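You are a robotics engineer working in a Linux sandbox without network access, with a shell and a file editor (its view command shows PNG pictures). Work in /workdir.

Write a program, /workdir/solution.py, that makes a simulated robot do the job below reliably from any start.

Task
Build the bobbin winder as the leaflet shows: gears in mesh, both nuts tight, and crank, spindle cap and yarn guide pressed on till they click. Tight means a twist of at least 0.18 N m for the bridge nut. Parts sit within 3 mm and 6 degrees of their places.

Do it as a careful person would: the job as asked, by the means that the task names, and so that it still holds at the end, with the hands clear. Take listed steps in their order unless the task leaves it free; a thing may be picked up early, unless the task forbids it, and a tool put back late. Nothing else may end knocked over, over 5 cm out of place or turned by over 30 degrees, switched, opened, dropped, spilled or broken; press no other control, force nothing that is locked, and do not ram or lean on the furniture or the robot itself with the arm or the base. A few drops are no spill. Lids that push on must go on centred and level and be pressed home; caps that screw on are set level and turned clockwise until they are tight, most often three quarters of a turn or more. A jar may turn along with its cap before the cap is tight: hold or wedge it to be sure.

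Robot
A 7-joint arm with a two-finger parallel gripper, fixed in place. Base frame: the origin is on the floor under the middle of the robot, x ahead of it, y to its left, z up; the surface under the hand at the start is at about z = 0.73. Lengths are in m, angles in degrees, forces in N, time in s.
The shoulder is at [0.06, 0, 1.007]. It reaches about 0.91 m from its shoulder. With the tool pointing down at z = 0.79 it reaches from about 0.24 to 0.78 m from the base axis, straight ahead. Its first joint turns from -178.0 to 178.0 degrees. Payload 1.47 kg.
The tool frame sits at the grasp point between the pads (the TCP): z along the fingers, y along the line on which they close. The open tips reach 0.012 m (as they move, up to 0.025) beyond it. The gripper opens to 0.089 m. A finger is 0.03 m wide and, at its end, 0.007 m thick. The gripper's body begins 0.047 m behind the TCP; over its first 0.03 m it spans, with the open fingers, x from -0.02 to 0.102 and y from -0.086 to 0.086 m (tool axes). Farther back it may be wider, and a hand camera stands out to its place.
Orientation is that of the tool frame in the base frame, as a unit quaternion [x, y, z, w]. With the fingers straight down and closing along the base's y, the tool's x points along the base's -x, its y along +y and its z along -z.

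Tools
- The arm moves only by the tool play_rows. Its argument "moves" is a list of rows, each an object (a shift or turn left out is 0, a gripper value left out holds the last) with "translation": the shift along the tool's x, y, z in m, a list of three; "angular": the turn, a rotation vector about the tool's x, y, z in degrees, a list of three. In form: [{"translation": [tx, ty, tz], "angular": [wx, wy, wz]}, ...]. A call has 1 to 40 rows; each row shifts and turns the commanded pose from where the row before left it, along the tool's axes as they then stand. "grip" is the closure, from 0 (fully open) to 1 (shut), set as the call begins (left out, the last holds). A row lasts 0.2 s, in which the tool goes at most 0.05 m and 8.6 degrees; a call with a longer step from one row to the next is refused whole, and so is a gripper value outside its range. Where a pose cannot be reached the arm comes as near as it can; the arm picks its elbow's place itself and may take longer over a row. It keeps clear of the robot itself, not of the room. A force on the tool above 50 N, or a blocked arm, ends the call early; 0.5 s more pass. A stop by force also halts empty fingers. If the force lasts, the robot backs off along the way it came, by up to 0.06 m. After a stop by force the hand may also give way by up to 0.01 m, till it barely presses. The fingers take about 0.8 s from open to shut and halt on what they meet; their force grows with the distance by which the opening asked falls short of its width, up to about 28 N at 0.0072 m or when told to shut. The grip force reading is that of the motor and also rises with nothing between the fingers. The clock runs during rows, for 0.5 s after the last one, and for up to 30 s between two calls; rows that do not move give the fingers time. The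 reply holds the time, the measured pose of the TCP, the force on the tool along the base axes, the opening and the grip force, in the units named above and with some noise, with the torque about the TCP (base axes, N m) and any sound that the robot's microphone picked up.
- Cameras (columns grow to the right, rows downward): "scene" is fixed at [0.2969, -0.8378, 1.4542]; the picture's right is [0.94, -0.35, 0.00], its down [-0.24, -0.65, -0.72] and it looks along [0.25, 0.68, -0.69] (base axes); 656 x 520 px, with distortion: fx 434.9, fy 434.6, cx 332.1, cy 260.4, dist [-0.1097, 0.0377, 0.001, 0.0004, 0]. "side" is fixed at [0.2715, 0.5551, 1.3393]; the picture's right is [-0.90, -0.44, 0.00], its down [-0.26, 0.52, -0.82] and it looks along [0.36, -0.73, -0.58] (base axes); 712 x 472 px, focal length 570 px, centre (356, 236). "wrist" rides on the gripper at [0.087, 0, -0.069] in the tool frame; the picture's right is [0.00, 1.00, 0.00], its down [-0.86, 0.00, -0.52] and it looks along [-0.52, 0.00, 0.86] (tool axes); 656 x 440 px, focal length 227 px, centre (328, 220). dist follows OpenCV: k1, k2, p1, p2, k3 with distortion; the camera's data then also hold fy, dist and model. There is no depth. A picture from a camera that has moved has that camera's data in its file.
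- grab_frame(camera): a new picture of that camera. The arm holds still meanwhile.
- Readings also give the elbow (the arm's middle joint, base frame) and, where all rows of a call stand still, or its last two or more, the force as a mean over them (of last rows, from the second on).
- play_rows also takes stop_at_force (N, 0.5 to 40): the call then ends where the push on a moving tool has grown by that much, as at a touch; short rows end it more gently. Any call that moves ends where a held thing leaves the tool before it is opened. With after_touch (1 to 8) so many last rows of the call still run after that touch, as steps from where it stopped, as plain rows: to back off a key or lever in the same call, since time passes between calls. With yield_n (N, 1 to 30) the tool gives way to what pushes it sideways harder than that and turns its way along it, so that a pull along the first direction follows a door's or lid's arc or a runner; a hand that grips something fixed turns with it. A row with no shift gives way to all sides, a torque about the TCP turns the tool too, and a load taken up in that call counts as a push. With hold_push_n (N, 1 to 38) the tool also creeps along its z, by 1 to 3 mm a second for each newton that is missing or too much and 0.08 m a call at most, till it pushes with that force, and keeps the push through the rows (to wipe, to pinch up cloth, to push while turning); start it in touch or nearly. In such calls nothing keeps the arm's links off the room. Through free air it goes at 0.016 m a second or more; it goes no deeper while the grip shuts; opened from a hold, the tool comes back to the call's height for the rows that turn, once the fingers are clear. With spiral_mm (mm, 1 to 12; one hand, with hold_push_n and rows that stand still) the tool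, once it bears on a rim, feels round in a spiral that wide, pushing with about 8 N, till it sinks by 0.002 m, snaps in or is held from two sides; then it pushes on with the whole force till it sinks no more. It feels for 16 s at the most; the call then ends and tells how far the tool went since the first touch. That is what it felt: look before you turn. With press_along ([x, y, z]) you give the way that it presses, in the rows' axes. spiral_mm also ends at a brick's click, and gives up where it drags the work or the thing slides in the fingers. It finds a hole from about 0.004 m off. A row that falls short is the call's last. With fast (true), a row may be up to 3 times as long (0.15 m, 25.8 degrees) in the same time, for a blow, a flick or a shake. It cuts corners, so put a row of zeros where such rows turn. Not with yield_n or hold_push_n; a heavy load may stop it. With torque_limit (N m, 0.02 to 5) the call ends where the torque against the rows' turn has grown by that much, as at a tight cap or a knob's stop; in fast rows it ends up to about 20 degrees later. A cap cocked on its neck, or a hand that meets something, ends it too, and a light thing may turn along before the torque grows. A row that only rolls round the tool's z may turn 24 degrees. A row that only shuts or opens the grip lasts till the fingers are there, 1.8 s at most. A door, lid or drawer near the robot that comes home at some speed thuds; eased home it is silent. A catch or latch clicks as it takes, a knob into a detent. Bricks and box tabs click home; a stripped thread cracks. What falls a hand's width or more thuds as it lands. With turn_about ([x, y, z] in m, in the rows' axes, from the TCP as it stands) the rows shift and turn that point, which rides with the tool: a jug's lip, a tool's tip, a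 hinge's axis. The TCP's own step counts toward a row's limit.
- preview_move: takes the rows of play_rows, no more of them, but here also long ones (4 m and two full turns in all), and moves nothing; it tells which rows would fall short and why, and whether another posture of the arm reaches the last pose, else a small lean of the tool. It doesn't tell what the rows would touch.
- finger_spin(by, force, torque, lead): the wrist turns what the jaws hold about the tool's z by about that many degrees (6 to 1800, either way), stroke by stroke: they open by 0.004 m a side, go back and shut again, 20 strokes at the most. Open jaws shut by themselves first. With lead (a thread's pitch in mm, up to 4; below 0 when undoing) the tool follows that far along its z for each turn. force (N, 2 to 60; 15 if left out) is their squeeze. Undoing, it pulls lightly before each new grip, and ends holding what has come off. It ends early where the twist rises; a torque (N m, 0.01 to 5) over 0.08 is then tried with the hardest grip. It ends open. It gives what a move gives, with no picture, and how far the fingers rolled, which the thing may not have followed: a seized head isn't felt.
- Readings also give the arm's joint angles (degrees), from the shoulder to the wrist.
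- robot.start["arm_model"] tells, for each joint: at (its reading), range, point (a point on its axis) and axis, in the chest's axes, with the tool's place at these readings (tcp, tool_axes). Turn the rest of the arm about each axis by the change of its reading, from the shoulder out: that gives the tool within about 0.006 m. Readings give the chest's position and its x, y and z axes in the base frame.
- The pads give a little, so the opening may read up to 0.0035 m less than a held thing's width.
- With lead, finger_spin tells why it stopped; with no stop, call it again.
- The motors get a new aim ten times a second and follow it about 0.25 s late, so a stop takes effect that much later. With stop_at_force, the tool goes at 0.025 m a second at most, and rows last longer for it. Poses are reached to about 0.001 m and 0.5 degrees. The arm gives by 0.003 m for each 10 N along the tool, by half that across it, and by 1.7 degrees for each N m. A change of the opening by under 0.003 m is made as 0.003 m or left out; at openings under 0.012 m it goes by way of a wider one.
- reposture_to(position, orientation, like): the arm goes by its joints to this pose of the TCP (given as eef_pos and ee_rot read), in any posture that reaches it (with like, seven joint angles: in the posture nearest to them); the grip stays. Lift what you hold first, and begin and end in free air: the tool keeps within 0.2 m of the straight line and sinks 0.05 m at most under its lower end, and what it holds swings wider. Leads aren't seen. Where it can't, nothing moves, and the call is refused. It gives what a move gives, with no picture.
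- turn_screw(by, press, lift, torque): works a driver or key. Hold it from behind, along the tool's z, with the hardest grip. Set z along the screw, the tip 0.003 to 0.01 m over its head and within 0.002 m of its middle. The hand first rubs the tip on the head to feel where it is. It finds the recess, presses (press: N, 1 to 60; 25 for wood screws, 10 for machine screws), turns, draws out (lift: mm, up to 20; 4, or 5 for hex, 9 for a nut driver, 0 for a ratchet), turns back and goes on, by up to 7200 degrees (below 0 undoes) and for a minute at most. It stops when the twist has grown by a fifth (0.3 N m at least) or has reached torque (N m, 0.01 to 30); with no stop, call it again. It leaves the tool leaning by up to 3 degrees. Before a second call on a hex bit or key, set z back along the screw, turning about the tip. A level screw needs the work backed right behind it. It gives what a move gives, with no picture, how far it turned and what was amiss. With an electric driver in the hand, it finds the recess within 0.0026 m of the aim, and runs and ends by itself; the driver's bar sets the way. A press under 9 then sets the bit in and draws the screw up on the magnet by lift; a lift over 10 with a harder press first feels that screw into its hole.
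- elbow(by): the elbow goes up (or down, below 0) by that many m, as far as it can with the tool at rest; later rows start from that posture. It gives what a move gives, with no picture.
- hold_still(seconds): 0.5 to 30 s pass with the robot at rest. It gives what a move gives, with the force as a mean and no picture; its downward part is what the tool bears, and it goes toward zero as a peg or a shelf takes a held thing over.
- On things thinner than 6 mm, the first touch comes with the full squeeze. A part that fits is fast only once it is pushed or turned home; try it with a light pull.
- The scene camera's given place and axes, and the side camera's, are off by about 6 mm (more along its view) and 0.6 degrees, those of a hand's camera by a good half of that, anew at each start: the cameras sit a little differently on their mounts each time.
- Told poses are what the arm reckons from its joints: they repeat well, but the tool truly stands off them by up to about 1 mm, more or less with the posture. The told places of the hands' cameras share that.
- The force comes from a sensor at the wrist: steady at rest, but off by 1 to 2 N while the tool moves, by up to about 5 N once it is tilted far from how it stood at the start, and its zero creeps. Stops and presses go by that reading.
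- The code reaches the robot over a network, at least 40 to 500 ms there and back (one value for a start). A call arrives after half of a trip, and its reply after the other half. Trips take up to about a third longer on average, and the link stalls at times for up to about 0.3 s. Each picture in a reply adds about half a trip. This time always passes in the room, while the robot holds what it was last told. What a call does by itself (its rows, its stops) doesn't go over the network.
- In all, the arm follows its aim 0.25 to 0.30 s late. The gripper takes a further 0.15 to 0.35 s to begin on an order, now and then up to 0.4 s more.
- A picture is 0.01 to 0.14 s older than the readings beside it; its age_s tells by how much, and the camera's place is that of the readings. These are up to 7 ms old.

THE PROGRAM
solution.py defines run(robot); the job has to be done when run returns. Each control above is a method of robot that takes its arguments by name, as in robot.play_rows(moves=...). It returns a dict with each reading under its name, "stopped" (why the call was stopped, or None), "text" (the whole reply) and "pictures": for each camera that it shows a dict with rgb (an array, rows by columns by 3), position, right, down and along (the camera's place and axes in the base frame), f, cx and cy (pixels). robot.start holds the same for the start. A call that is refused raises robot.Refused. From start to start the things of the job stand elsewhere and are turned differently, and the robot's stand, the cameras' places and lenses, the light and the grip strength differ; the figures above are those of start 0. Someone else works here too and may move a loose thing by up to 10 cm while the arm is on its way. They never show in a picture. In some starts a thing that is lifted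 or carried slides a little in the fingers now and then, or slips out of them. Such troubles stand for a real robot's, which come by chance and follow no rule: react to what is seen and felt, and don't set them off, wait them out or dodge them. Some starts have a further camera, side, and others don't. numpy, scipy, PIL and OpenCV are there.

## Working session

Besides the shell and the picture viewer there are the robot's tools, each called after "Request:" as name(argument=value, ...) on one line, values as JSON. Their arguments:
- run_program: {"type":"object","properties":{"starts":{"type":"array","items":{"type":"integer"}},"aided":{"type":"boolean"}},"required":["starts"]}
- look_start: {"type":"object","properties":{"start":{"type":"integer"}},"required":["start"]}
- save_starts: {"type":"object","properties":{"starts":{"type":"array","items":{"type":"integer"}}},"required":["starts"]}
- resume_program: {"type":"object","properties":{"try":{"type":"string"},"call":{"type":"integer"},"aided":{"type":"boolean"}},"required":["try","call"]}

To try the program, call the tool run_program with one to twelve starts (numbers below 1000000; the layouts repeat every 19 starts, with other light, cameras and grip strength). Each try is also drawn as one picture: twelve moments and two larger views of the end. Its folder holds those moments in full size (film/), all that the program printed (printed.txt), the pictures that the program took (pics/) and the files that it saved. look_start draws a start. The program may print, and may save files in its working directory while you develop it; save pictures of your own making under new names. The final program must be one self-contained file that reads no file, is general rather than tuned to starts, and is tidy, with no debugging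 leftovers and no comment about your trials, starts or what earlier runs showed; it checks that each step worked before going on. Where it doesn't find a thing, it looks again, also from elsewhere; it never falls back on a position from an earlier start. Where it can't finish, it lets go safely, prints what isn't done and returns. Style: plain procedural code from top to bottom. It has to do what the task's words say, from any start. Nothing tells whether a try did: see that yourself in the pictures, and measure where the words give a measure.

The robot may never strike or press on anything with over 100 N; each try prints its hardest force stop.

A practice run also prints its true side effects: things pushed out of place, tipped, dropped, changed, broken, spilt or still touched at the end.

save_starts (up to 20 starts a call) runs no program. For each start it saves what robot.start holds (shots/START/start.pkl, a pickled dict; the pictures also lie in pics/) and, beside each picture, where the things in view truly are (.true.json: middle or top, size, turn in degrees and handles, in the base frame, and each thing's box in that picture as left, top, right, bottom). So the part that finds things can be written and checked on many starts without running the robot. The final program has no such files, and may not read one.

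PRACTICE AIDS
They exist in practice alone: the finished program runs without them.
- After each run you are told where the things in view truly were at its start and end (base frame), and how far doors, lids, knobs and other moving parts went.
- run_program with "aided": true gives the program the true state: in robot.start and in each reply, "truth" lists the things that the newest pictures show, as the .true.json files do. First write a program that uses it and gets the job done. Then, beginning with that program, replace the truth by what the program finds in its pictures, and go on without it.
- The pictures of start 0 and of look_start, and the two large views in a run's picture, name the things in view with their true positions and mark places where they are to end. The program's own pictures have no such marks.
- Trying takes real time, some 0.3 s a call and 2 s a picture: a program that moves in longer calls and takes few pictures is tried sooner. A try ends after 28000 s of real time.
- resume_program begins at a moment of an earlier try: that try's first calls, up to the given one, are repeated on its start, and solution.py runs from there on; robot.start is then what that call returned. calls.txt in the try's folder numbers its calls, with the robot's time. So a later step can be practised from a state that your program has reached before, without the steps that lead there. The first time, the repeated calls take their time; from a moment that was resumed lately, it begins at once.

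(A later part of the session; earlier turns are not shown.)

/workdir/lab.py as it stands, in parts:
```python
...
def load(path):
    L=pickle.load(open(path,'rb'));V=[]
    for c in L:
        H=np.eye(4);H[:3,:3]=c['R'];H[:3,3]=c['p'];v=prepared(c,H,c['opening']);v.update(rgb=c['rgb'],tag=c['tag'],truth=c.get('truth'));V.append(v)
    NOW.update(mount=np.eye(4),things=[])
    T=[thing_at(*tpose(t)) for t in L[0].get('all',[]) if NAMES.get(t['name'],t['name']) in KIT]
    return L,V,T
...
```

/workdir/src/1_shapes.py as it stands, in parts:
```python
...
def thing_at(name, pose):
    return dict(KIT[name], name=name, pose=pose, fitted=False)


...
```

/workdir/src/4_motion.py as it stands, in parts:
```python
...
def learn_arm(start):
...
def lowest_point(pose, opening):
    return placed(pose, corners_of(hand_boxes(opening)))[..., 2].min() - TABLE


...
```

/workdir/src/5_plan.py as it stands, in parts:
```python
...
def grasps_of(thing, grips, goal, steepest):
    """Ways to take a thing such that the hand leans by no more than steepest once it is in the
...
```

```bash
cd /workdir && cat src/5_plan.py t3.py lab.py
```

```text
# ------------------------------------------------------- choosing a grasp

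def grip_across(width, z0, z1, closing=(0, 1, 0)):
    touch = np.linspace([0, 0, z0], [0, 0, z1], 9) * MM
    return dict(width=width * MM, closing=np.array(closing, float), touches=[touch])


def grip_between(width, closing, *lines):
    touches = [np.linspace(a, b, 9) * MM for a, b in lines]
    return dict(width=width * MM, closing=np.array(closing, float), touches=touches)


# Where the pads may hold each part. The first grip is the one that it is fitted with.
GRIPS = {
    "double gear": [grip_across(18, 28, 37)],
    "spindle gear": [grip_across(7.8, 98, 128), grip_across(17.2, 20, 50)],
    "large gear": [grip_across(17.5, 42, 66)],
    "spacer": [grip_across(18, 25, 38)],
    "bridge": [grip_across(36, 3.5, 10, (1, 0, 0))],
    "nut": [grip_across(26, 3.5, 12)],
    "crank": [grip_across(24, 5, 16),
              grip_between(65, (1, 0, 0), [(20.8, 0, 9), (20.8, 0, 16)],
                           [(20.8, 0, 17), (20.8, 0, 24)]),
              grip_between(16, (0, 0, 1), [(0, -8, 8), (0, 8, 8)])],
    "drive collar": [grip_across(30, 4, 12)],
    "bobbin": [grip_across(40, 54, 66)],
    "spindle cap": [grip_across(22, 5, 14)],
    "tension disc": [grip_across(32, 3.5, 9)],
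    "yarn guide": [grip_across(16, 28, 42), grip_between(66, (0, 0, 1), [(-2, 0, 33), (2, 0, 33)])],
    "tension weight": [grip_across(24, 5, 16)],
}
EITHER_WAY_UP = ("spacer", "bobbin", "nut", "tension disc", "drive collar")
TILTS = (0, 15, -15, 25, -25, 35, -35, 45, -45, 55, -55)
PICK_ROOM, RELEASE_ROOM, HOVER = 14 * MM, 8 * MM, 0.09


def stands(pose):
    return abs(pose[2, 2]) > 0.985


def twins_of(thing):
    """The poses in which a thing would look as it does, in groups that differ by a turn about
    the vertical alone. A round thing's y is level in all of them."""
    pose = thing["pose"]
    if thing["period"] == 360:
        return [[pose]]
    if stands(pose):
        return [[pose @ turn("z", angle) for angle in range(0, 360, 15)]]
    ends = [pose]
    if thing["name"] in EITHER_WAY_UP:
        ends.append(pose @ turned_about(thing["middle"], UPSIDE_DOWN))
    return [[end @ turn("z", heading(-end[2, :3]))] for end in ends]


def turned_like(thing, earlier):
    """A thing's pose, and for a round thing the one of its twins nearest to an earlier pose."""
    if thing["period"] == 360:
        return thing["pose"]
    change = inv(thing["pose"]) @ earlier
    return thing["pose"] @ turn("z", heading([change[0, 0] + change[1, 1],
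                                              change[1, 0] - change[0, 1]]))


def pad_place(thing, grip, axes, stances):
    """The tool's pose in a part's frame with these axes that gives the pads the best hold,
    with the hand off the part's other places and off the table in all the stances."""
    tip, touches = fingertip(grip["width"]), [touch @ axes[:3, :3] for touch in grip["touches"]]
    centre = np.vstack(touches).mean(0)
    places = centre + lattice(np.arange(-20, 20.1, 1), [0], np.arange(-36, 25, 0.5)) * MM
    holds = []
    for touch in touches:
        x, _, z = np.moveaxis(touch - places[:, None], 2, 0)
        side = 0.015 - np.abs(x)
        margin = np.minimum(side, np.minimum(tip - z, z - tip + 0.038))
        holds.append(((margin / (2 * MM)).clip(0, 1) * (1 + 10 * side - (tip - z))).mean(1))
    hold = np.min(holds, 0)
    corners = np.vstack([corners_of(hand_boxes(grip["width"] + room)).reshape(-1, 3)
                         for room in (0, PICK_ROOM)])
    for stance in stances:
        rise = (stance @ axes)[2]
        hold *= places @ rise[:3] + rise[3] + (corners @ rise[:3]).min() > 1.4 * MM
    hull = thing["hull"][::3] @ axes[:3, :3]
    for k in np.argsort(-hold)[:400:20]:
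        if hold[k] > 0.4 and all(gaps_to_hand(hull - places[k], grip["width"] + room).min() > MM
                                 for room in (4 * MM, PICK_ROOM)):
            return axes @ shift(*places[k]), hold[k]
    return None, 0


def grasps_of(thing, grips, goal, steepest):
    """Ways to take a thing such that the hand leans by no more than steepest once it is in the
    goal stance (None: as it is), the handiest first."""
    grasps = []
    for twins in twins_of(thing):
        stance = shift(z=-TABLE) @ twins[0]
        down = -np.sign(stance[2, 2]) * UP if stands(stance) else -stance[2, :3]
        for grip, side, tilt in [(g, s, t) for g in grips for s in (1, -1) for t in TILTS]:
            y, axes = side * grip["closing"], np.eye(4)
            if abs(y @ down) > 0.2 or goal is not None and abs(y @ goal[2, :3]) > 0.2:
                continue
            z = unit(down - y * (y @ down))
            axes[:3, :3] = np.array([np.cross(y, z), y, z]).T
            axes = axes @ turn("y", tilt)
            lean = abs(tilt) if goal is None else angle_between((goal @ axes)[:3, 2], -UP)
            if lean > steepest:
                continue
            tool, hold = pad_place(thing, grip, axes, [stance] + [goal] * (goal is not None))
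            for twin in twins if hold else ():
                hand = twin @ tool
                roll = abs(wrapped(heading(hand[:, 0]) - bearing_of(hand[:3, 3])))
                cost = (max(abs(tilt), lean) / 15 + (roll / 90) ** 2 + 6 * (1 - min(hold, 1))) * MM
                grasps.append(dict(twin=twin, tool=tool, width=grip["width"], cost=cost))
    return sorted(grasps, key=lambda grasp: grasp["cost"])


def merit_of(poses, opening):
    """The room that the hand has at these poses, less something for a strained arm."""
    merit = 0.012
    for pose in poses:
        merit = min(merit, hand_clearance(pose, opening))
        if merit < 2.5 * MM:
            return None
    postures = [posture_for(pose) for pose in (poses[0], poses[-1])]
    if any(joints is None or arm_clearance(joints) < 0 for joints in postures):
        return None
    strain = max(max(0, 65 - joints[3]) / 5 + max(0, 15 - abs(joints[5])) / 3
                 + max(0, abs(joints[6]) - 140) / 8 + abs(joints[4]) / 45 for joints in postures)
    return merit - strain * MM


def best_of(options, judge):
    """The option with the most merit for its cost; options come cheapest first."""
    best, best_worth = None, -np.inf
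    for option in options:
        if 0.012 - option["cost"] < best_worth + 0.5 * MM:
            break
        merit = judge(option)
        if merit is not None and merit - option["cost"] > best_worth:
            best, best_worth = option, merit - option["cost"]
    return best


def approach_of(hand):
    return [hand @ shift(z=-back) for back in (0, 0.015, 0.035, 0.06, HOVER)]


def pick_merit(grasp):
    hand = grasp["twin"] @ grasp["tool"]
    poses = approach_of(hand)
    return merit_of(poses[:-1] + [shift(z=0.03) @ hand] + poses[-1:],
                    min(WIDEST, grasp["width"] + PICK_ROOM))


def way_down(target, tool, width, height, yaws):
    """The best yaw about the target's z at which to lower a held part to it from a height."""
    options = []
    for yaw in yaws:
        pose = turned_about(target[:3, 3], turn("z", yaw)) @ target
        hand = pose @ tool
        roll = abs(wrapped(heading(hand[:, 0]) - bearing_of(hand[:3, 3])))
        options.append(dict(pose=pose, hand=hand, cost=(roll / 90) ** 2 * MM))

    def judge(option):
        above = [shift(z=rise) @ option["hand"] for rise in spaced(0, height, 0.015)]
        option["merit"] = merit_of(approach_of(option["hand"])[:4] + above, width + RELEASE_ROOM)
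        return option["merit"]

    return best_of(sorted(options, key=lambda option: option["cost"]), judge)


def free_spots(thing):
    """Roomy places on the table within easy reach, the handiest first."""
    spots = lattice(*[spaced(*span, 0.02) for span in WORK_AREA.T], [TABLE])
    tall = NOW["obstacles"][NOW["slack"] < 5 * MM]
    room = np.minimum(cKDTree(tall[:, :2]).query(spots[:, :2])[0], NOW["table"][cells_of(spots)])
    radius = norm((spots - NOW["shoulder"])[:, :2], axis=1)
    worth = (room.clip(0, 0.11) - (np.abs(radius - 0.51) - 0.07).clip(0)
             - 0.1 * norm(spots - middle_of(thing), axis=1))
    worth[room < norm(thing["hull"][:, :2] - thing["middle"][:2], axis=1).max() + 0.025] = -9
    chosen = []
    while len(chosen) < 3 and worth.max() > -1:
        chosen.append(spots[np.argmax(worth)])
        worth[norm(spots - chosen[-1], axis=1) < 0.09] = -9
    return chosen


def grasp_to_fit(thing, step):
    """A grasp with which a thing can go straight to its place in the winder, or None."""
    if not stands(thing["pose"]) and thing["name"] != "yarn guide":
        return None
    guide = thing["name"] == "yarn guide"
    known = {}

    def judge(grasp):
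        merit = pick_merit(grasp)
        key = grasp["tool"].tobytes()
        if merit is not None and key not in known:
            known[key] = way_in(step, grasp["tool"], grasp["width"])
        return None if merit is None or known[key] is None else min(merit, known[key]["merit"])

    stance = shift(z=-12.5 * MM) if guide else UPRIGHT
    return best_of(grasps_of(thing, GRIPS[thing["name"]][:1], stance, 56 if guide else 1), judge)


def grasp_to_move(thing, step, hops=2):
    """A grasp, with a place to set the thing down in, that brings it nearer to being fitted."""
    ready = [rest for rest in thing["rests"] if rest[2, 2] > 0.99] or thing["rests"]
    as_it_is = max(thing["rests"], key=lambda rest: rest[2, :3] @ twins_of(thing)[0][0][2, :3])
    others = [rest for rest in thing["rests"] if rest is not ready[0] and rest is not as_it_is]
    stances = ready[:1] + ([as_it_is] * (as_it_is is not ready[0]) + others) * (hops > 1)
    spots = free_spots(thing)
    for stance in stances:
        grasps = grasps_of(thing, GRIPS[thing["name"]], stance, 56)
        for _ in range(3):
            grasp = best_of(grasps, pick_merit)
            if grasp is None:
                break
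            grasps = [other for other in grasps if other["tool"] is not grasp["tool"]]
            for spot, yaws in [(spot, range(k, k + 180, 15)) for spot in spots for k in (0, 180)]:
                down = way_down(shift(*spot) @ stance, grasp["tool"], grasp["width"] + 6 * MM,
                                0.03, yaws)
                if down:
                    there = dict(thing, pose=down["pose"])
                    if grasp_to_fit(there, step) or hops > 1 and grasp_to_move(there, step, 1):
                        return dict(grasp, down=down["pose"])
    return None


# ------------------------------------------------------------- the leaflet

def step_of(name, at, seat, entry, yaw=0, loose=0.0, let_go=None):
    """Heights over the table, in mm: seat, of the part's foot at the end; entry, of what it is
    threaded on; let_go, where the hand has to stop. It stays loose mm higher till made fast."""
    return dict(name=name, place=shift(*np.r_[at, seat] * MM) @ turn("z", yaw),
                entry=(entry - seat) * MM, rest=((let_go or seat) - seat + loose) * MM)


STEPS = [
    step_of("double gear", DOUBLE_PIN, 10, 40),
    step_of("spindle gear", SPINDLE_PIN, 10, 40),
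    step_of("large gear", LARGE_PIN, 10, 40),
    step_of("spacer", FAR_STUD, 10, 72),
    step_of("spacer", NEAR_STUD, 10, 72),
    step_of("bridge", (0, 26.5), 48, 151),
    step_of("nut", FAR_STUD, 58, 72, loose=5.8),
    step_of("nut", NEAR_STUD, 58, 72, loose=5.8),
    step_of("crank", LARGE_PIN, 76, 87, yaw=-90, loose=1.5),
    step_of("drive collar", SPINDLE_PIN, 62, 151, let_go=88),
    step_of("bobbin", SPINDLE_PIN, 74, 151),
    step_of("spindle cap", SPINDLE_PIN, 141, 151, loose=1.3),
    step_of("tension disc", POST, 40, 62),
    step_of("yarn guide", SOCKET, 12, 25.5, loose=1),
    step_of("tension weight", POST, 49, 62),
]


def place_of(step):
    return NOW["base"]["pose"] @ step["place"]


def way_in(step, tool, width):
    """How the hand best stands when it brings a part to its place, or None."""
    yaws = [0] if KIT[step["name"]]["period"] == 360 else range(0, 360, 15)
    upright = turned_like(thing_at(step["name"], place_of(step)), NOW["base"]["pose"] @ inv(
        turn("z", heading(tool[:, 1]))))
    return way_down(shift(z=step["rest"]) @ upright, tool, width,
                    step["entry"] - step["rest"] + 0.03, yaws)


from lab import *
CAL=pickle.load(open('cal.pkl','rb'))
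def desc(h):
    q=posture_for(h);t=angle_between(h[:3,2],-UP)*np.sign(h[2,0]+1e-9)
    return 'az %d tilt %d q4 %d q5 %d q6 %d q7 %d low %.1f'%(heading(h[:,0]),t,q[3],q[4],q[5],q[6],lowest_point(h,.03)*1e3)
for s in map(int,sys.argv[1:]):
    L,V,T=load(f'runs/016_start{s}/log.pkl');V=V[:9];learn_arm(L[0]['start'])
    NOW['mount']=CAL[s][0];T=[thing_at(*x) for x in CAL[s][1] if x[0]!='yarn guide'];map_table(V)
    NOW.update(things=T,held=None,bumps=np.zeros((0,3)),base=[t for t in T if t['name']=='base'][0])
    T.append(search('leaflet',V));close_off(T[-1]);T.append(search('yarn guide',V));map_clutter(V);print('START',s)
    for st in STEPS:
        t=[t for t in T if t['name']==st['name'] and not t['fitted']][0];t0=time.time();o=[]
        for k in range(4):
            gather_obstacles(t);g=grasp_to_fit(t,st) or grasp_to_move(t,st)
            if not g: o.append('NO PLAN %s'%middle_of(t));break
            o.append('pick[%s m %.0f]'%(desc(g['twin']@g['tool']),pick_merit(g)*1e3))
            if 'down' in g: t['pose']=g['down'];o.append('put %s[%s]'%(middle_of(t)[:2].round(2),desc(g['down']@g['tool'])))
            else:
                w=way_in(st,g['tool'],g['width']);o.append('in[%s m %.0f]'%(desc(w['hand']),w['merit']*1e3));break
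        t['pose']=place_of(st);t['fitted']=True
        if len(o)>2 or 'NO' in o[-1] or len(sys.argv)==2: print('  %-14s %.1fs'%(st['name'],time.time()-t0),' '.join(o))
import glob,pickle,time,sys
from dev import sheet
from PIL import Image
exec(''.join(open(f).read() for f in sorted(glob.glob('src/*.py'))))
np.set_printoptions(precision=4,suppress=True,linewidth=200)
NAMES={'winder base':'base','wooden bobbin':'bobbin','bridge nut':'nut'}
def tpose(t):
    n=NAMES.get(t['name'],t['name']);K=KIT[n];y=t['yaw'];r=K['rests'][0]
    y={'base':y+90,'bridge':y+90,'yarn guide':y+90}.get(n,y)
    if n=='crank' and t['tilt']<45: r=K['rests'][2]
    return n,shift(*t['centre'][:2],TABLE)@turn('z',y)@r
def load(path):
    L=pickle.load(open(path,'rb'));V=[]
    for c in L:
        H=np.eye(4);H[:3,:3]=c['R'];H[:3,3]=c['p'];v=prepared(c,H,c['opening']);v.update(rgb=c['rgb'],tag=c['tag'],truth=c.get('truth'));V.append(v)
    NOW.update(mount=np.eye(4),things=[])
    T=[thing_at(*tpose(t)) for t in L[0].get('all',[]) if NAMES.get(t['name'],t['name']) in KIT]
    return L,V,T
def show(view,things,z=2,mask=True):
    I=cv2.resize(view['rgb'],None,fx=z,fy=z,interpolation=cv2.INTER_CUBIC)
    if mask:
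        m=cv2.resize(free_of_hand(view),None,fx=z,fy=z)<.5;I[m]=I[m]*.6+[0,0,100]
    for t in things:
        for u,v in (edges_in(t,view)[1]+.5)*z-.5: cv2.circle(I,(int(round(u)),int(round(v))),0,(255,0,255),-1)
    return I
def crop(view,t,half=None,size=300,things=None):
    c=pixels_of(view,middle_of(t));half=half or int(1.25*t['size']*view['f']/norm(middle_of(t)-camera_of(view)[:3,3]))+5
    z=size/2/half;M=np.array([[z,0,size/2-z*c[0]],[0,z,size/2-z*c[1]]])
    I=cv2.warpAffine(view['rgb'],M,(size,size),flags=cv2.INTER_CUBIC)
    for x in things or [t]:
        for u,v in edges_in(x,view)[1]*z+M[:,2]: cv2.circle(I,(int(round(u)),int(round(v))),0,(255,0,255),-1)
    return I
def mountstr(): return (NOW['mount'][:3,3]*1e3).round(1),np.degrees(rotation_vector(NOW['mount'])).round(2)
```

```bash
cd /workdir && cat lib1.py exp.py; cat t.py; ls runs; tail -5 runs/016_start19/calls.txt
```

```text
import numpy as np, pickle
from scipy.spatial.transform import Rotation as Rot
ST={}
np.set_printoptions(precision=4,suppress=True,linewidth=200)
CAM=np.array([0.087,0,-0.069])
def note(r):
    ST['p']=np.array(r['eef_pos'],float); ST['R']=Rot.from_quat(r['ee_rot']).as_matrix(); ST['r']=r; ST['q']=np.array(r['joint angles'])
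    if 'truth' in r: ST['truth']=r['truth']
    return r
def hand(az=0,tilt=0):
    "camera side (tool x) toward azimuth az; tilt>0: fingers point toward az, camera on top"
    return Rot.from_euler('z',az,degrees=True).as_matrix()@Rot.from_euler('y',-tilt,degrees=True).as_matrix()@np.diag([1.,-1,-1])
def rows_to(p0,R0,p1,R1,step=0.045,astep=8):
    rv=Rot.from_matrix(R0.T@R1).as_rotvec()
    n=int(max(1,np.ceil(np.linalg.norm(p1-p0)/step),np.ceil(np.degrees(np.linalg.norm(rv))/astep)))
    rows=[]
    for i in range(n):
        R=R0@Rot.from_rotvec(rv*i/n).as_matrix()
        rows.append({'translation':(R.T@(p1-p0)/n).tolist(),'angular':np.degrees(rv/n).tolist()})
    return rows
Z={'translation':[0,0,0],'angular':[0,0,0]}
def show(tag,r):
    print(tag,'t',r['clock'],'p',r['eef_pos'],'F',r['force'],'T',r['wrist_torque'],'o',r['opening'],'g',r['grip_force'],'stop',r['stopped'],{k:v for k,v in r.items() if k not in ('stopped','clock','eef_pos','ee_rot','force','wrist_torque','opening','grip_force','joint angles','elbow','chest position','chest axes','truth','text','pictures') and 'joints allow' not in k})
def go(robot,p,R=None,step=0.045,still=1,v=False,**k):
    p=np.array(p,float)
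    if R is None: R=ST['R']
    rows=rows_to(ST['p'],ST['R'],p,R,step)+[Z]*still
    while rows:
        r=note(robot.play_rows(moves=rows[:40],**k)); rows=rows[40:]
        if r['stopped']: break
    e=Rot.from_matrix(ST['R']@R.T).as_rotvec()
    if v or (not r['stopped'] and np.linalg.norm(ST['p']-p)>0.003): print('go',np.round(p,4),'err',np.round((ST['p']-p)*1000,1),np.round(np.degrees(e),2),r['stopped'],r['force'],ST['q'].round(0))
    return r
def repost(robot,p,R,like):
    return note(robot.reposture_to(position=list(map(float,p)),orientation=Rot.from_matrix(R).as_quat().tolist(),like=list(map(float,like))))
def grip(robot,w,n=5):
    return note(robot.play_rows(moves=[Z]*n,grip=float(np.clip(1-w/0.0889,0,1))))
LOG=[]
def snap(robot,cam='wrist',tag=''):
    r=robot.grab_frame(camera=cam)
    if 'truth' in r: ST['truth']=r['truth']
    c=dict(r['pictures'][cam]); c.update(cam=cam,tag=tag,p=ST['p'],R=ST['R'],q=ST['q'],opening=ST['r']['opening'],truth=r.get('truth'))
    LOG.append(c); return c
def save(): pickle.dump(LOG,open('log.pkl','wb'))
def tr(name,k=0):
    return [t for t in ST['truth'] if t['name']==name][k]
def tip(w): return 0.012+np.sqrt(0.055**2-(0.035465-(0.0889-w)/2)**2)-0.042039
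def turn_go(robot,p,az,tilt=0,**k):
    "go with the roll unwound through the outward direction"
    R=hand(az,tilt); p=np.array(p,float)
    x=ST['R'][:,0]; a0=np.degrees(np.arctan2(x[1],x[0]))
    if abs(a0-az)>150: go(robot,(p+ST['p'])/2,hand((a0+az)/2,0),still=0)
    return go(robot,p,R,**k)
def orbit(robot,c,tag,azs=(-90,0,90),h=0.07,ahead=0.035):
    for az in azs:
        R=hand(az); turn_go(robot,np.array([c[0],c[1],0.73+h+0.02])-ahead*R[:,0],az,still=2); snap(robot,'wrist',tag)
def up(robot,z): 
    return go(robot,[ST['p'][0],ST['p'][1],z],still=0)
def pick(robot,c,az,w,ztip,margin=0.02):
    up(robot,0.95)
    turn_go(robot,[c[0],c[1],0.95],az,grip=1-min(0.0889,w+margin)/0.0889)
    go(robot,[c[0],c[1],0.73+ztip+tip(w)+0.015],hand(az))
    r=go(robot,[c[0],c[1],0.73+ztip+tip(w)],hand(az),step=0.004,stop_at_force=6)
    r=grip(robot,0,3); show('closed',r)
    ST['grasp']=ST['p'].copy()
def probe(robot,d,f=5,step=0.002,tag='probe',**k):
    n=int(np.ceil(d/step)); r=note(robot.play_rows(moves=[{'translation':[0,0,d/n]}]*n+[Z]*2,stop_at_force=f,**k)); sh(tag,r); return r
def sh(tag,r):
    print(tag,'t',r['clock'],'p',r['eef_pos'],'rise %.1f'%((ST['p'][2]-ST.get('grasp',ST['p'])[2])*1000),'F',r['force'],'T',r['wrist_torque'],'o',r['opening'],'g',r['grip_force'],'|',' / '.join(l.split('; the commanded')[0][:130] for l in r['text'].split('\n') if l.split(':')[0] not in ('clock','eef_pos','ee_rot','force','wrist_torque','opening','grip_force','joint angles','elbow','chest position','chest axes','mean force') and 'joints allow' not in l))
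show=sh
def tt(robot,*names):
    snap(robot,'wrist','chk '+names[0])
    print('   truth',[(t['name'],t['centre'],t['yaw'],t['tilt'],t['foot_top_z']) for t in ST['truth'] if t['name'] in names])
def hand_boxes(w):
    t=tip(w);h=w/2
    B=[(-.027,.027,-.05,.05,-.10,-.047),(-.038,.038,-.05,.05,-.30,-.10),(-.056,-.03,-.018,.018,-.13,-.092),(.073,.11,-.016,.016,-.11,-.072),(.03,.08,-.01,.01,-.135,-.09)]
    for s in (-1,1):
        for x,y0,y1,z0,z1 in ((.015,h,h+.007,t-.042,t),(.011,h,h+.0125,t-.042,t-.006),(.014,h,h+.022,t-.055,t-.04),(.013,h,max(h+.042,.05),-.078,t-.052)):
            B.append((-x,x,min(s*y0,s*y1),max(s*y0,s*y1),z0,z1))
    return np.array(B)
def cloud(skip=None):
    P=[]
    for t in ST['all']:
        if t is skip: continue
        c=np.array(t['centre']);s=np.array(t['size']);z0,z1=t['foot_top_z']
        if t['name']=='winder base':
            P+=[[c[0]+x,c[1]+y,z] for x,y,h in ((0,.135,.072),(0,-.082,.072),(-.028,-.13,.062),(.028,-.13,.027),(0,.072,.04),(0,.012,.04),(0,-.04,.04)) for z in 0.73+np.linspace(0,h,8)]
            P+=[[c[0]+x,c[1]+y,.74] for x in np.linspace(-.052,.052,12) for y in np.linspace(-.155,.155,32)]
            P+=[[c[0]+.209+.476*u,c[1]+y,.73+.88*u] for u in np.linspace(0,.3,30) for y in np.linspace(-.21,.215,43)]
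            P+=[[c[0]+x,c[1]+.52,z] for x in np.linspace(-.1,.2,30) for z in np.linspace(.73,.83,10)]
            P+=[[c[0]+.115+x,c[1]-.222+y,.75] for x in (-.015,0,.015) for y in (-.015,0,.015)]
        elif t['name']=='bridge':
            a=np.radians(t['yaw']);P+=[[c[0]+u*np.cos(a)-v*np.sin(a),c[1]+u*np.sin(a)+v*np.cos(a),z1] for u in np.linspace(-.122,.122,25) for v in (-.018,0,.018)]
        else:
            r=max(s[:2])/2 if t['tilt']<45 else max(s)/2
            for z in np.arange(z1,z0,-.008):
                rr=r if 'gear' not in t['name'] or z<z0+.024 else .009
                P+=[[c[0]+rr*np.cos(a),c[1]+rr*np.sin(a),z] for a in np.arange(0,6.28,.008/rr)]
    return np.array(P)
def clear(P,p,R,w):
    X=(P-p)@R;B=hand_boxes(w)
    d=np.maximum(np.maximum(B[None,:,0::2]-X[:,None],X[:,None]-B[None,:,1::2]),0)
    return np.linalg.norm(d,axis=2).min()
def best_az(t,w,z,azs=range(-120,121,10)):
    P=cloud(t);c=t['centre']
    return max(azs,key=lambda a:min(.015,min(clear(P,np.array([c[0],c[1],z+d]),hand(a),w) for d in (0,.02,.05)))-abs(a)*1e-5)
def orbit(robot,t,azs,h,ahead=0.04):
    P=cloud();c=t['centre']
    for az in azs:
        R=hand(az);p=np.array([c[0],c[1],0.75+h])-ahead*R[:,0]
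        if np.hypot(p[0]-.06,p[1])>.705: continue
        while min(clear(P,p+[0,0,d],R,.0889) for d in (0,.02,.04,.06))<.012: p[2]+=.01
        up(robot,.92);turn_go(robot,[p[0],p[1],max(.92,p[2])],az,still=0);go(robot,p,R,still=2);snap(robot,'wrist',t['name']);LOG[-1]['thing']=t
def model(s):
    m=s['arm_model']; A=np.array(s['chest axes']).T; c=np.array(s['chest position'])
    return dict(at=np.array(m['at']),rng=np.array(m['range']),pt=np.array(m['point'])@A.T+c,ax=np.array(m['axis'])@A.T,tcp=A@np.array(m['tcp'])+c,R=A@np.array(m['tool_axes']).T)
def rod(a,t):
    K=np.array([[0,-a[2],a[1]],[a[2],0,-a[0]],[-a[1],a[0],0]]); return np.eye(3)+np.sin(t)*K+(1-np.cos(t))*K@K
def fk(M,q):
    R=np.eye(3);t=np.zeros(3);P=[];A=[]
    for i in range(7):
        p=R@M['pt'][i]+t;a=R@M['ax'][i];a/=np.linalg.norm(a);P.append(p);A.append(a)
        Q=rod(a,np.radians(q[i]-M['at'][i]));R=Q@R;t=Q@(t-p)+p
    return R@M['tcp']+t,R@M['R'],np.array(P),np.array(A)
def ik(M,p,R,q0,it=60):
    q=np.array(q0,float)
    for k in range(it):
        x,Q,P,A=fk(M,q)
        e=np.r_[p-x,0.3*Rot.from_matrix(R@Q.T).as_rotvec()]
        if np.linalg.norm(e)<1e-4: return q,True
        J=np.vstack([np.cross(A,x-P).T,0.3*A.T])
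        dq=J.T@np.linalg.solve(J@J.T+1e-4*np.eye(6),e)
        dq*=min(1,0.3/np.abs(dq).max())
        q=np.clip(q+np.degrees(dq),M['rng'][:,0],M['rng'][:,1])
    return q,False

def planar(p,R):
    M=ST['M'];b=np.degrees(np.arctan2(p[1]-.2*R[1,2],p[0]-.06-.2*R[0,2]));x=R[:,0]
    az=np.degrees(np.arctan2(x[1],x[0]))
    q=np.array([b,20,0,110,0,50,np.clip((b-az+180)%360-180,-170,170)])
    for k in range(4):
        q[2]=0;q,ok=ik(M,np.array(p),R,q)
    return q,ok
def jump(robot,p,R):
    q,ok=planar(p,R);t=ST['r']['clock'];r=repost(robot,p,R,q)
    if not ok or np.abs(ST['q']-q).max()>5 or np.linalg.norm(ST['p']-p)>.002: print('jump',ok,q.round(0),ST['q'].round(0),(ST['p']-p)*1000,r['clock']-t)
    return r
def fine(robot,p,R,v=False):
    p=np.array(p,float);go(robot,p,R,still=2)
    if v: print('  fine',((ST['p']-p)*1000).round(1),np.degrees(Rot.from_matrix(ST['R']@R.T).as_rotvec()).round(2))
def pick(robot,t,w,ztip,az=None,margin=0.016,c=None):
    c=t['centre'] if c is None else c;z=0.73+ztip+tip(w);wo=min(.0889,w+margin)
    if az is None: az=best_az(t,wo,z)
    up(robot,0.95);grip(robot,wo,1)
    jump(robot,[c[0],c[1],0.95],hand(az))
    fine(robot,[c[0],c[1],z+0.02],hand(az))
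    r=go(robot,[c[0],c[1],z],hand(az),step=0.004,stop_at_force=6)
    ST['grasp']=ST['p'].copy()
    r=grip(robot,0,3); sh('closed az %d'%az,r)
    return az
def over(robot,xy,rise,az,high=0.1):
    z=ST['grasp'][2]
    up(robot,max(z+high,z+rise+.02,.95));jump(robot,[xy[0],xy[1],ST['p'][2]],hand(az))
    fine(robot,[xy[0],xy[1],z+rise+.01],hand(az))
    fine(robot,[xy[0],xy[1],z+rise],hand(az),True)
def begin(robot):
    note(robot.start); ST['all']=ST['truth'];ST['M']=model(robot.start)
    ST['b']=np.array([0.563,0.21])
def th(n,k=0): return [t for t in ST['all'] if t['name']==n][k]
def release(robot,w):
    r=grip(robot,w,3);up(robot,.95)

S0={'arm_model': {'at': [53.3, -5.85, 0.71, 114.53, 0.05, 71.32, -126.09], 'range': [[-175.0, 175.0], [-116.0, 118.0], [-175.0, 175.0], [-3.0, 181.0], [-175.0, 175.0], [-95.0, 178.0], [-175.0, 175.0]], 'point': [[0.06, 0.0, 0.0], [0.06, 0.0, 0.0], [0.0422, -0.0239, 0.2915], [0.0728, 0.0183, 0.2968], [0.2781, 0.3009, 0.2605], [0.2781, 0.3009, 0.2605], [0.3229, 0.3623, 0.1635]], 'axis': [[0.0, 0.0, 1.0], [-0.8018, 0.5976, 0.0], [-0.0609, -0.0817, 0.9948], [-0.8091, 0.5877, -0.0013], [0.5571, 0.7662, -0.3203], [-0.8089, 0.5879, -0.0004], [0.0004, -0.0002, -1.0]], 'slides': [False, False, False, False, False, False, False], 'tcp': [0.3229, 0.3623, 0.0138], 'tool_axes': [[-1.0, -0.0013, -0.0004], [-0.0013, 1.0, -0.0002], [0.0004, -0.0002, -1.0]]}, 'chest axes': [[1.0, 0.0004, 0.0], [-0.0004, 1.0, 0.0], [0.0, 0.0, 1.0]], 'chest position': [0.0, -0.0001, 1.0069]}
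T14=[{'name': 'spindle gear', 'centre': [0.446, 0.381, 0.8], 'size': [0.033, 0.033, 0.141], 'yaw': 62.0, 'tilt': 0, 'foot_top_z': [0.73, 0.871], 'box': [315, 309, 337, 383]}, {'name': 'double gear', 'centre': [0.425, 0.467, 0.748], 'size': [0.079, 0.079, 0.037], 'yaw': -176.0, 'tilt': 0, 'foot_top_z': [0.73, 0.767], 'box': [294, 395, 348, 444]}, {'name': 'large gear', 'centre': [0.41, 0.255, 0.768], 'size': [0.094, 0.094, 0.077], 'yaw': 92.0, 'tilt': 0, 'foot_top_z': [0.73, 0.807], 'box': [339, 292, 393, 340]}, {'name': 'spacer', 'centre': [0.548, 0.491, 0.749], 'size': [0.018, 0.018, 0.038], 'yaw': -163.0, 'tilt': 0, 'foot_top_z': [0.73, 0.768], 'box': [229, 392, 244, 417]}, {'name': 'spacer', 'centre': [0.58, 0.417, 0.749], 'size': [0.018, 0.018, 0.038], 'yaw': -88.0, 'tilt': 0, 'foot_top_z': [0.73, 0.768], 'box': [232, 351, 246, 375]}, {'name': 'bridge', 'centre': [0.692, 0.243, 0.735], 'size': [0.244, 0.036, 0.01], 'yaw': -108.0, 'tilt': 0, 'foot_top_z': [0.73, 0.74], 'box': [171, 254, 274, 331]}, {'name': 'drive collar', 'centre': [0.596, -0.065, 0.736], 'size': [0.03, 0.03, 0.012], 'yaw': -32.0, 'tilt': 0, 'foot_top_z': [0.73, 0.742], 'box': [315, 212, 328, 223]}, {'name': 'wooden bobbin', 'centre': [0.74, -0.079, 0.763], 'size': [0.04, 0.04, 0.066], 'yaw': 134.0, 'tilt': 0, 'foot_top_z': [0.73, 0.796], 'box': [258, 180, 276, 211]}, {'name': 'tension disc', 'centre': [0.454, 0.168, 0.734], 'size': [0.032, 0.032, 0.009], 'yaw': 19.0, 'tilt': 0, 'foot_top_z': [0.73, 0.739], 'box': [346, 283, 363, 296]}, {'name': 'tension weight', 'centre': [0.757, -0.149, 0.739], 'size': [0.024, 0.024, 0.018], 'yaw': 115.0, 'tilt': 0, 'foot_top_z': [0.73, 0.748], 'box': [270, 185, 278, 195]}, {'name': 'bridge nut', 'centre': [0.472, -0.087, 0.736], 'size': [0.026, 0.026, 0.012], 'yaw':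 108.0, 'tilt': 0, 'foot_top_z': [0.73, 0.742], 'box': [369, 216, 380, 224]}, {'name': 'bridge nut', 'centre': [0.483, -0.145, 0.736], 'size': [0.026, 0.026, 0.012], 'yaw': -139.0, 'tilt': 0, 'foot_top_z': [0.73, 0.742], 'box': [370, 203, 381, 211]}, {'name': 'crank', 'centre': [0.847, -0.117, 0.741], 'size': [0.064, 0.024, 0.04], 'yaw': 24.0, 'tilt': 90, 'foot_top_z': [0.726, 0.755], 'box': [225, 185, 248, 198]}, {'name': 'spindle cap', 'centre': [0.436, 0.063, 0.739], 'size': [0.022, 0.022, 0.018], 'yaw': -162.0, 'tilt': 0, 'foot_top_z': [0.73, 0.748], 'box': [370, 253, 380, 265]}, {'name': 'yarn guide', 'centre': [0.543, -0.268, 0.738], 'size': [0.018, 0.018, 0.066], 'yaw': -114.0, 'tilt': 89, 'foot_top_z': [0.727, 0.75], 'box': [352, 175, 375, 186]}, {'name': 'winder base', 'centre': [0.563, 0.21, 0.766], 'size': [0.31, 0.104, 0.072], 'yaw': -90.0, 'tilt': 0, 'foot_top_z': [0.73, 0.802], 'box': [235, 230, 342, 356]}]

def begin(robot):
    note(robot.start); ST['all']=[dict(t) for t in T14];ST['M']=model(S0)
    ST['b']=np.array([0.563,0.21])
def moved(t,xy,z0):
    h=t['foot_top_z'][1]-t['foot_top_z'][0];t['centre']=[xy[0],xy[1],.73+z0+h/2];t['foot_top_z']=[.73+z0,.73+z0+h]
def roll(robot,deg,**k):
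    n=int(np.ceil(abs(deg)/k.pop('astep',8)));r=note(robot.play_rows(moves=[{'angular':[0,0,deg/n]}]*n,**k));sh('roll %g'%deg,r);return r
def u(a): return np.array([np.cos(np.radians(a)),np.sin(np.radians(a)),0])
def now(n): return [t for t in ST['truth'] if t['name']==n][0]
def tcp_for(C,R,w,depth,px=0): return np.array(C)-R[:,2]*(tip(w)-depth)-R[:,0]*px
def take(robot,p,R,wo):
    up(robot,.97);grip(robot,wo,1);a=p-R[:,2]*.04
    hi=np.array([a[0],a[1],.95]);
    if np.hypot(hi[0]-.06,hi[1])>.72: hi[:2]*=.93
    jump(robot,hi,R);fine(robot,a,R);fine(robot,p-R[:,2]*.012,R);snap(robot,'wrist','pre')
    go(robot,p,R,step=.004,stop_at_force=6);ST['grasp']=ST['p'].copy();sh('took',grip(robot,0,3))
def lower(robot,d,f=4,step=.002,tag='lower'):
    r=go(robot,ST['p']-[0,0,d],ST['R'],step=step,stop_at_force=f,still=2);sh(tag,r);return r
def press(robot,xy,ztop,az,f):
    up(robot,.97);grip(robot,0,1);jump(robot,[*xy,.97],hand(az));fine(robot,[*xy,.73+ztop+.0245+.006],hand(az));ST['grasp']=np.array([0,0,.7545])
    probe(robot,.025,3,tag='touch')
    for F in f: sh('press %d'%F,note(robot.play_rows(moves=[Z]*6,hold_push_n=F)))
    up(robot,.97)
def run(robot):
    note(robot.start);ST['M']=model(robot.start)
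    seen={}
    def keep():
        for t in ST.get('truth',[]): seen.setdefault((t['name'],round(t['centre'][0],2),round(t['centre'][1],2)),t)
    keep()
    up(robot,max(ST['p'][2],1.0));grip(robot,.0889,1)
    s=-1 if ST['p'][1]>0 else 1
    for r,cs in ((.38,[-48,-16,16,48]),(.63,[50,25,0,-25,-50])):
        for a in cs:
            jump(robot,np.array([.06,0,.98])+r*u(s*a),hand(s*a,30));snap(robot,'wrist','survey');keep()
    T=list(seen.values())
    b=np.array([t for t in T if t['name']=='winder base'][0]['centre'][:2]+[.92])
    for az,tilt,off in ((-90,0,(0,-.02)),(0,0,(-.03,0)),(90,0,(0,.02)),(0,30,(-.1,0))):
        jump(robot,b+[*off,0],hand(az,tilt));snap(robot,'wrist','base')
    for t in sorted(T,key=lambda t:np.arctan2(t['centre'][1],t['centre'][0])):
        if t['name'] not in ('spindle gear','crank','yarn guide','bridge','large gear','spindle cap'): continue
        c=np.array(t['centre']);az=np.degrees(np.arctan2(c[1],c[0]-.06))
        for tilt in (0,15,30,45):
            R=hand(az,tilt);p=np.array([c[0],c[1],.74])-R[:,2]*.18/np.cos(np.radians(tilt))
            if planar(p+.02*u(az),R)[1]: break
        if p[0]>b[0]+.2 and abs(p[1]-b[1])<.3: continue
        try: jump(robot,p,R)
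        except robot.Refused as e: print(e);continue
        snap(robot,'wrist','hover '+t['name'])
    LOG[0]['all']=T;LOG[0]['start']={k:v for k,v in robot.start.items() if k!='pictures'}
    save()
from lab import *
CAL=pickle.load(open('cal.pkl','rb'))
ims=[]
for s in map(int,sys.argv[1:]):
    L,V,T=load(f'runs/016_start{s}/log.pkl');V=V[:9];t0=time.time()
    NOW['mount']=CAL[s][0];T=[thing_at(*x) for x in CAL[s][1]];map_table(V);o=[]
    for n in list(KIT):
      for k in range(2 if n in('nut','spacer') else 1):
        c=search(n,V,rests=KIT[n]['rests'][:2 if n=='crank' else 1])
        if not c: o.append(n+' MISSING');continue
        NOW['things'].append(c)
        if n=='leaflet': close_off(c);continue
        t=min([t for t in T if t['name']==n],key=lambda t:norm(middle_of(c)-middle_of(t)));ax=2 if n=='yarn guide' else 0
        ok=norm(middle_of(c)-middle_of(t))<.003 and (n not in('base','bridge','crank','yarn guide') or min(angle_between(c['pose'][:3,ax],t['pose'][:3,ax]*q) for q in (1,-1 if ax else 1))<6)
        f=max([x['rating'] for x in NOW['dbg'] if (norm(middle_of(x)-middle_of(c))>.006 or x['pose'][:3,ax]@c['pose'][:3,ax]<0 and c['period']==360)]+[0])
        o.append('%s %.2f/%.2f%s'%(n[:2]+n[-3:],c['rating'],f,'' if ok else ' WRONG %.0f'%(norm(middle_of(c)-middle_of(t))*1e3)))
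    print(s,round(time.time()-t0),' '.join(o))
    map_clutter(V);I=np.dstack([(NOW['table']>0)*80]*3).astype(np.uint8)
    for t in NOW['things']: I[cells_of(placed(t['pose'],t['hull']))]=(0,120,0)
    P=NOW['clutter'];h=(P[:,2]-TABLE)*1e3;I[cells_of(P)]=np.c_[np.clip(h*8,0,255),np.clip(h*4-100,0,255),np.clip(255-h*8,0,255)]
    ims.append(I[::-1,::-1])
pickle.dump(ims,open('/tmp/i%s.pkl'%sys.argv[1],'wb'))
002_start0
003_start0
004_start8
005_start14
006_start14
007_start14
008_start14
009_start14
010_start14
011_start14
012_start14
013_start14
014_start14
015_start2
016_start19
016_start20
016_start21
016_start22
016_start23
016_start24
016_start25
016_start26
016_start27
016_start28
34 37.6 s grab_frame
35 39.2 s reposture_to
36 39.3 s grab_frame
37 41.0 s reposture_to
38 41.1 s grab_frame
```

```bash
cd /workdir && export OMP_NUM_THREADS=1 OPENBLAS_NUM_THREADS=1 && time python t3.py 19
```

```text
START 19
  double gear    1.3s pick[az 1 tilt 0 q4 96 q5 0 q6 46 q7 1 low 25.9 m 12] in[az -14 tilt 0 q4 113 q5 0 q6 40 q7 -4 low 35.9 m 11]
  spindle gear   10.9s pick[az 4 tilt 34 q4 57 q5 -4 q6 26 q7 6 low 92.4 m 11] put [0.64 0.07][az 44 tilt 34 q4 119 q5 60 q6 26 q7 -94 low 92.4] pick[az 0 tilt 0 q4 96 q5 0 q6 53 q7 6 low 95.9 m 12] in[az -29 tilt 0 q4 106 q5 0 q6 51 q7 5 low 105.9 m 12]
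  large gear     0.1s pick[az 14 tilt 0 q4 117 q5 0 q6 39 q7 5 low 39.9 m 12] in[az -14 tilt 0 q4 117 q5 0 q6 40 q7 1 low 49.9 m 12]
  spacer         1.9s pick[az -51 tilt 0 q4 58 q5 0 q6 62 q7 41 low 22.9 m 9] in[az -89 tilt 0 q4 120 q5 0 q6 37 q7 83 low 32.9 m 4]
  spacer         2.4s pick[az -23 tilt 0 q4 141 q5 0 q6 28 q7 5 low 22.9 m 12] in[az 60 tilt 0 q4 103 q5 0 q6 43 q7 -88 low 32.9 m 5]
  bridge         0.2s pick[az -95 tilt 0 q4 80 q5 0 q6 50 q7 78 low 1.1 m 12] in[az 90 tilt 0 q4 114 q5 0 q6 41 q7 -107 low 49.1 m 12]
  nut            3.0s pick[az 1 tilt 0 q4 141 q5 0 q6 25 q7 -28 low 1.6 m 11] in[az 0 tilt 0 q4 119 q5 0 q6 42 q7 -6 low 65.4 m 8]
  nut            2.1s pick[az -27 tilt 0 q4 134 q5 0 q6 27 q7 -18 low 1.6 m 8] in[az -74 tilt 0 q4 103 q5 0 q6 48 q7 46 low 65.4 m 8]
  crank          1.5s NO PLAN [ 0.38   -0.426   0.7411]
  drive collar   2.2s pick[az -1 tilt 0 q4 60 q5 0 q6 59 q7 -35 low 1.9 m 10] in[az -29 tilt 0 q4 107 q5 0 q6 49 q7 5 low 89.9 m 10]
  bobbin         1.0s pick[az -49 tilt 0 q4 49 q5 0 q6 69 q7 3 low 50.9 m 6] in[az -29 tilt 0 q4 105 q5 0 q6 54 q7 5 low 124.9 m 12]
  spindle cap    2.5s pick[az -46 tilt 0 q4 67 q5 0 q6 56 q7 3 low 2.9 m 12] in[az -29 tilt 0 q4 103 q5 0 q6 57 q7 5 low 145.2 m 5]
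  tension disc   2.2s pick[az -8 tilt 0 q4 71 q5 0 q6 54 q7 -48 low 1.6 m 10] in[az -74 tilt 0 q4 103 q5 0 q6 45 q7 41 low 41.6 m 10]
  yarn guide     4.1s pick[az -68 tilt 45 q4 78 q5 -78 q6 21 q7 99 low 1.7 m 10] in[az -119 tilt -44 q4 74 q5 43 q6 73 q7 52 low 28.7 m 7]
  tension weight 4.4s pick[az -35 tilt 0 q4 99 q5 0 q6 42 q7 -7 low 2.9 m 11] in[az -29 tilt 0 q4 103 q5 0 q6 46 q7 -3 low 51.9 m 3]
real	0m49.736s
user	0m49.798s
sys	0m1.176s
```

View /workdir/start0/pics/000_scene.png

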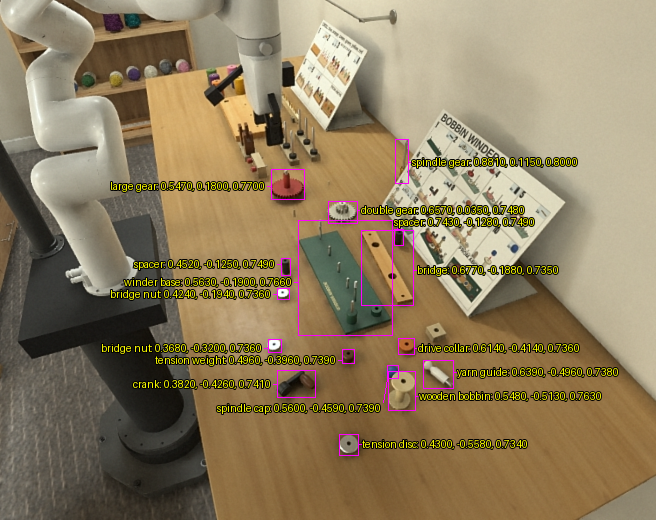

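```bash
cd /workdir && export OMP_NUM_THREADS=1 OPENBLAS_NUM_THREADS=1 && cat > t4.py <<'E'
from lab import *
CAL=pickle.load(open('cal.pkl','rb'))
s=19
L,V,T=load(f'runs/016_start{s}/log.pkl');V=V[:9];learn_arm(L[0]['start'])
t=[thing_at(*x) for x in CAL[s][1] if x[0]=='crank'][0]
print(t['pose'])
for r in t['rests']: print(r)
for st in (t['rests'][2],t['rests'][0],t['rests'][1]):
    G=grasps_of(t,GRIPS['crank'],st,56)
    print(len(G))
    for g in G: print(g['width'],g['cost'],g['tool'][:3,3]*1e3,g['tool'][:3,2],lowest_point(g['twin']@g['tool'],g['width']))
E
python t4.py; cat runs/012_start14/printed.txt | cut -c1-250 | head -40; ls runs/012_start14 runs/012_start14/pics | head -60
```

```text
[[ 0.9332  0.0702  0.3525  0.3535]
 [ 0.3515  0.0264 -0.9358 -0.4146]
 [-0.075   0.9972  0.      0.7426]
 [ 0.      0.      0.      1.    ]]
[[ 0.9972  0.075   0.     -0.0207]
 [ 0.      0.     -1.      0.02  ]
 [-0.075   0.9972  0.      0.0126]
 [ 0.      0.      0.      1.    ]]
[[ 0.9972 -0.075   0.     -0.0207]
 [ 0.      0.      1.     -0.02  ]
 [-0.075  -0.9972  0.      0.0126]
 [ 0.      0.      0.      1.    ]]
[[ 1.      0.      0.     -0.0208]
 [ 0.      1.      0.      0.    ]
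 [ 0.      0.      1.      0.    ]
 [ 0.      0.      0.      1.    ]]
0
40
0.065 0.0003202896251620793 [20.8 17.5 16.5] [ 0. -1. -0.] 0.005925604692507469
0.016 0.0007052020318693078 [-1.0872 14.4592  8.    ] [ 0.075  -0.9972  0.    ] 0.002169166438057868
0.065 0.0010685748643908977 [20.8    16.2313 15.2567] [ 0.     -0.9659  0.2588] 0.0014578034271353069
0.065 0.0010776380718156113 [20.8    16.2313 17.7433] [ 0.     -0.9659 -0.2588] 0.0014578034271353069
0.016 0.0013461497086821675 [-1.0872 14.4592  8.    ] [ 0.075  -0.9972  0.    ] 0.002169166438057868
0.016 0.0016996983083233097 [ 1.4836 16.9425  8.    ] [ 0.3305 -0.9438  0.    ] 0.0014206892686581263
0.016 0.0017149186279313913 [-6.0585 16.4102  8.    ] [-0.1857 -0.9826  0.    ] 0.0014553644457185877
0.016 0.0023328041936015505 [-6.0585 16.4102  8.    ] [-0.1857 -0.9826  0.    ] 0.0014553644457185877
0.016 0.0023537794609552274 [ 1.4836 16.9425  8.    ] [ 0.3305 -0.9438  0.    ] 0.0014206892686581263
0.016 0.0023708881680005985 [-0.8536 17.8682  8.    ] [ 0.4894 -0.8721  0.    ] 0.0015495880733520373
0.016 0.0023751002893413345 [-2.9401 17.6807  8.    ] [-0.3535 -0.9354  0.    ] 0.0015190524415743534
0.065 0.002452672548977958 [20.8    17.4593 16.0823] [ 0.     -0.9063  0.4226] 0.0014022764596086645
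0.065 0.002468886589480797 [20.8    17.4593 16.9177] [ 0.     -0.9063 -0.4226] 0.0014022764596086645
0.016 0.0030083603286680007 [-2.9401 17.6807  8.    ] [-0.3535 -0.9354  0.    ] 0.0015190524415743534
0.016 0.003014171912291322 [-0.8536 17.8682  8.    ] [ 0.4894 -0.8721  0.    ] 0.0015495880733520373
0.016 0.003034918834659828 [ 0.43   18.3525  8.    ] [-0.5105 -0.8599  0.    ] 0.001846691103083331
0.016 0.0030466400955145422 [-5.3506 17.5889  8.    ] [ 0.6334 -0.7738  0.    ] 0.0015186902746702202
0.065 0.003586827059023502 [20.8 17.5 16.5] [ 0. -1. -0.] 0.005925604692507469
0.016 0.0036683404943987172 [-5.3506 17.5889  8.    ] [ 0.6334 -0.7738  0.    ] 0.0015186902746702202
0.016 0.0036844907991360224 [ 0.43   18.3525  8.    ] [-0.5105 -0.8599  0.    ] 0.001846691103083331
0.016 0.0036925197860563823 [ 5.0206 18.1051  8.    ] [-0.6521 -0.7581  0.    ] 0.00204855829279027
0.016 0.003720243540794582 [-8.7027 16.7187  8.    ] [ 0.7581 -0.6521  0.    ] 0.0016950049021969837
0.065 0.004295153874191354 [20.8    16.2313 17.7433] [ 0.     -0.9659 -0.2588] 0.0014578034271353069
0.016 0.0043255570084748 [-8.7027 16.7187  8.    ] [ 0.7581 -0.6521  0.    ] 0.0016950049021969837
0.016 0.004363808837820997 [ 5.0206 18.1051  8.    ] [-0.6521 -0.7581  0.    ] 0.00204855829279027
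0.065 0.00438500321435247 [20.8    16.2313 15.2567] [ 0.     -0.9659  0.2588] 0.0014578034271353069
0.016 0.004395717665805373 [-12.844   14.6042   8.    ] [ 0.8599 -0.5105  0.    ] 0.0015481592298148827
0.065 0.004582982760828551 [20.8    18.2686 14.6951] [ 0.     -0.8192  0.5736] 0.0016618221045821002
0.065 0.004607031681942978 [20.8    18.2686 18.3049] [ 0.     -0.8192 -0.5736] 0.0016618221045821002
0.016 0.005042590863463747 [ 9.4955 16.8177  8.    ] [-0.7738 -0.6334  0.    ] 0.0020805230559283183
0.065 0.0054213177548994495 [20.8    18.0312 12.6109] [ 0.     -0.7071  0.7071] 0.0016266933141069195
0.065 0.005647011389557063 [20.8    17.4593 16.9177] [ 0.     -0.9063 -0.4226] 0.0014022764596086645
0.065 0.0056848341306177915 [20.8    17.3275 10.9316] [ 0.     -0.5736  0.8192] 0.0018696021396800155
0.065 0.0058076499166585804 [20.8    17.4593 16.0823] [ 0.     -0.9063  0.4226] 0.0014022764596086645
0.065 0.005833510372511389 [20.8    18.7383 19.682 ] [ 0.     -0.7071 -0.7071] 0.001753290101061622
0.065 0.007742191551442948 [20.8    18.2686 18.3049] [ 0.     -0.8192 -0.5736] 0.0016618221045821002
0.065 0.007980350440510016 [20.8    18.2686 14.6951] [ 0.     -0.8192  0.5736] 0.0016618221045821002
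0.065 0.00853635213836479 [20.8    18.0312 20.3891] [ 0.     -0.7071 -0.7071] 0.0016266933141069195
0.065 0.00873573152903357 [20.8    17.3275 22.0684] [ 0.     -0.5736 -0.8192] 0.0018696021396800155
0.065 0.009251653813696165 [20.8    18.7383 13.318 ] [ 0.     -0.7071  0.7071] 0.001753290101061622
0
took t 550.4 p [0.3988, -0.0005, 0.7582] rise 0.2 F [0.2, -0.7, -0.5] T [0.12, 0.01, -0.02] o 0.016 g 28.2 | 
lower t 559.4 p [0.3896, -0.2002, 0.758] rise 0.0 F [0.0, -0.6, 0.2] T [0.14, 0.03, -0.02] o 0.016 g 27.4 | stopped in row 8: the force on the tool changed by as much as was asked
   truth [('crank', [0.41, -0.213, 0.741], 0.0, 90, [0.726, 0.755])]
took t 606.2 p [0.4102, -0.2195, 0.7547] rise 0.0 F [-0.1, -0.8, 0.5] T [-0.01, 0.09, -0.06] o 0.0638 g 28.0 | 
   truth [('crank', [0.41, -0.212, 0.741], 0.0, 90, [0.726, 0.755])]
   truth [('crank', [0.41, -0.234, 0.843], -4.0, 0, [0.823, 0.863])]
lower t 616.1 p [0.4092, -0.1913, 0.7578] rise 3.1 F [0.5, -0.4, -0.7] T [-0.03, 0.04, -0.06] o 0.0638 g 28.2 | stopped in row 8: the force on the tool changed by as much as was asked
   truth [('crank', [0.409, -0.205, 0.75], -4.0, 0, [0.73, 0.77])]
   truth [('crank', [0.409, -0.205, 0.75], -4.0, 0, [0.73, 0.77])]
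jump True [ -29.   -9.    0.  138.   -0.   51. -119.] [ -24.   -9.   -5.  138.   -1.   50. -118.] [ 0.5 -0.4  0.2] 2.6000000000000227
runs/012_start14:
calls.txt
film
film.png
log.pkl
pics
printed.txt
solution.py

runs/012_start14/pics:
302_wrist.json
302_wrist.png
312_wrist.json
312_wrist.png
317_wrist.json
317_wrist.png
321_wrist.json
321_wrist.png
325_wrist.json
325_wrist.png
330_wrist.json
330_wrist.png
336_wrist.json
336_wrist.png
339_wrist.json
339_wrist.png
342_wrist.json
342_wrist.png
345_wrist.json
345_wrist.png
348_wrist.json
348_wrist.png
354_wrist.json
354_wrist.png
358_wrist.json
358_wrist.png
362_wrist.json
362_wrist.png
366_wrist.json
366_wrist.png
```

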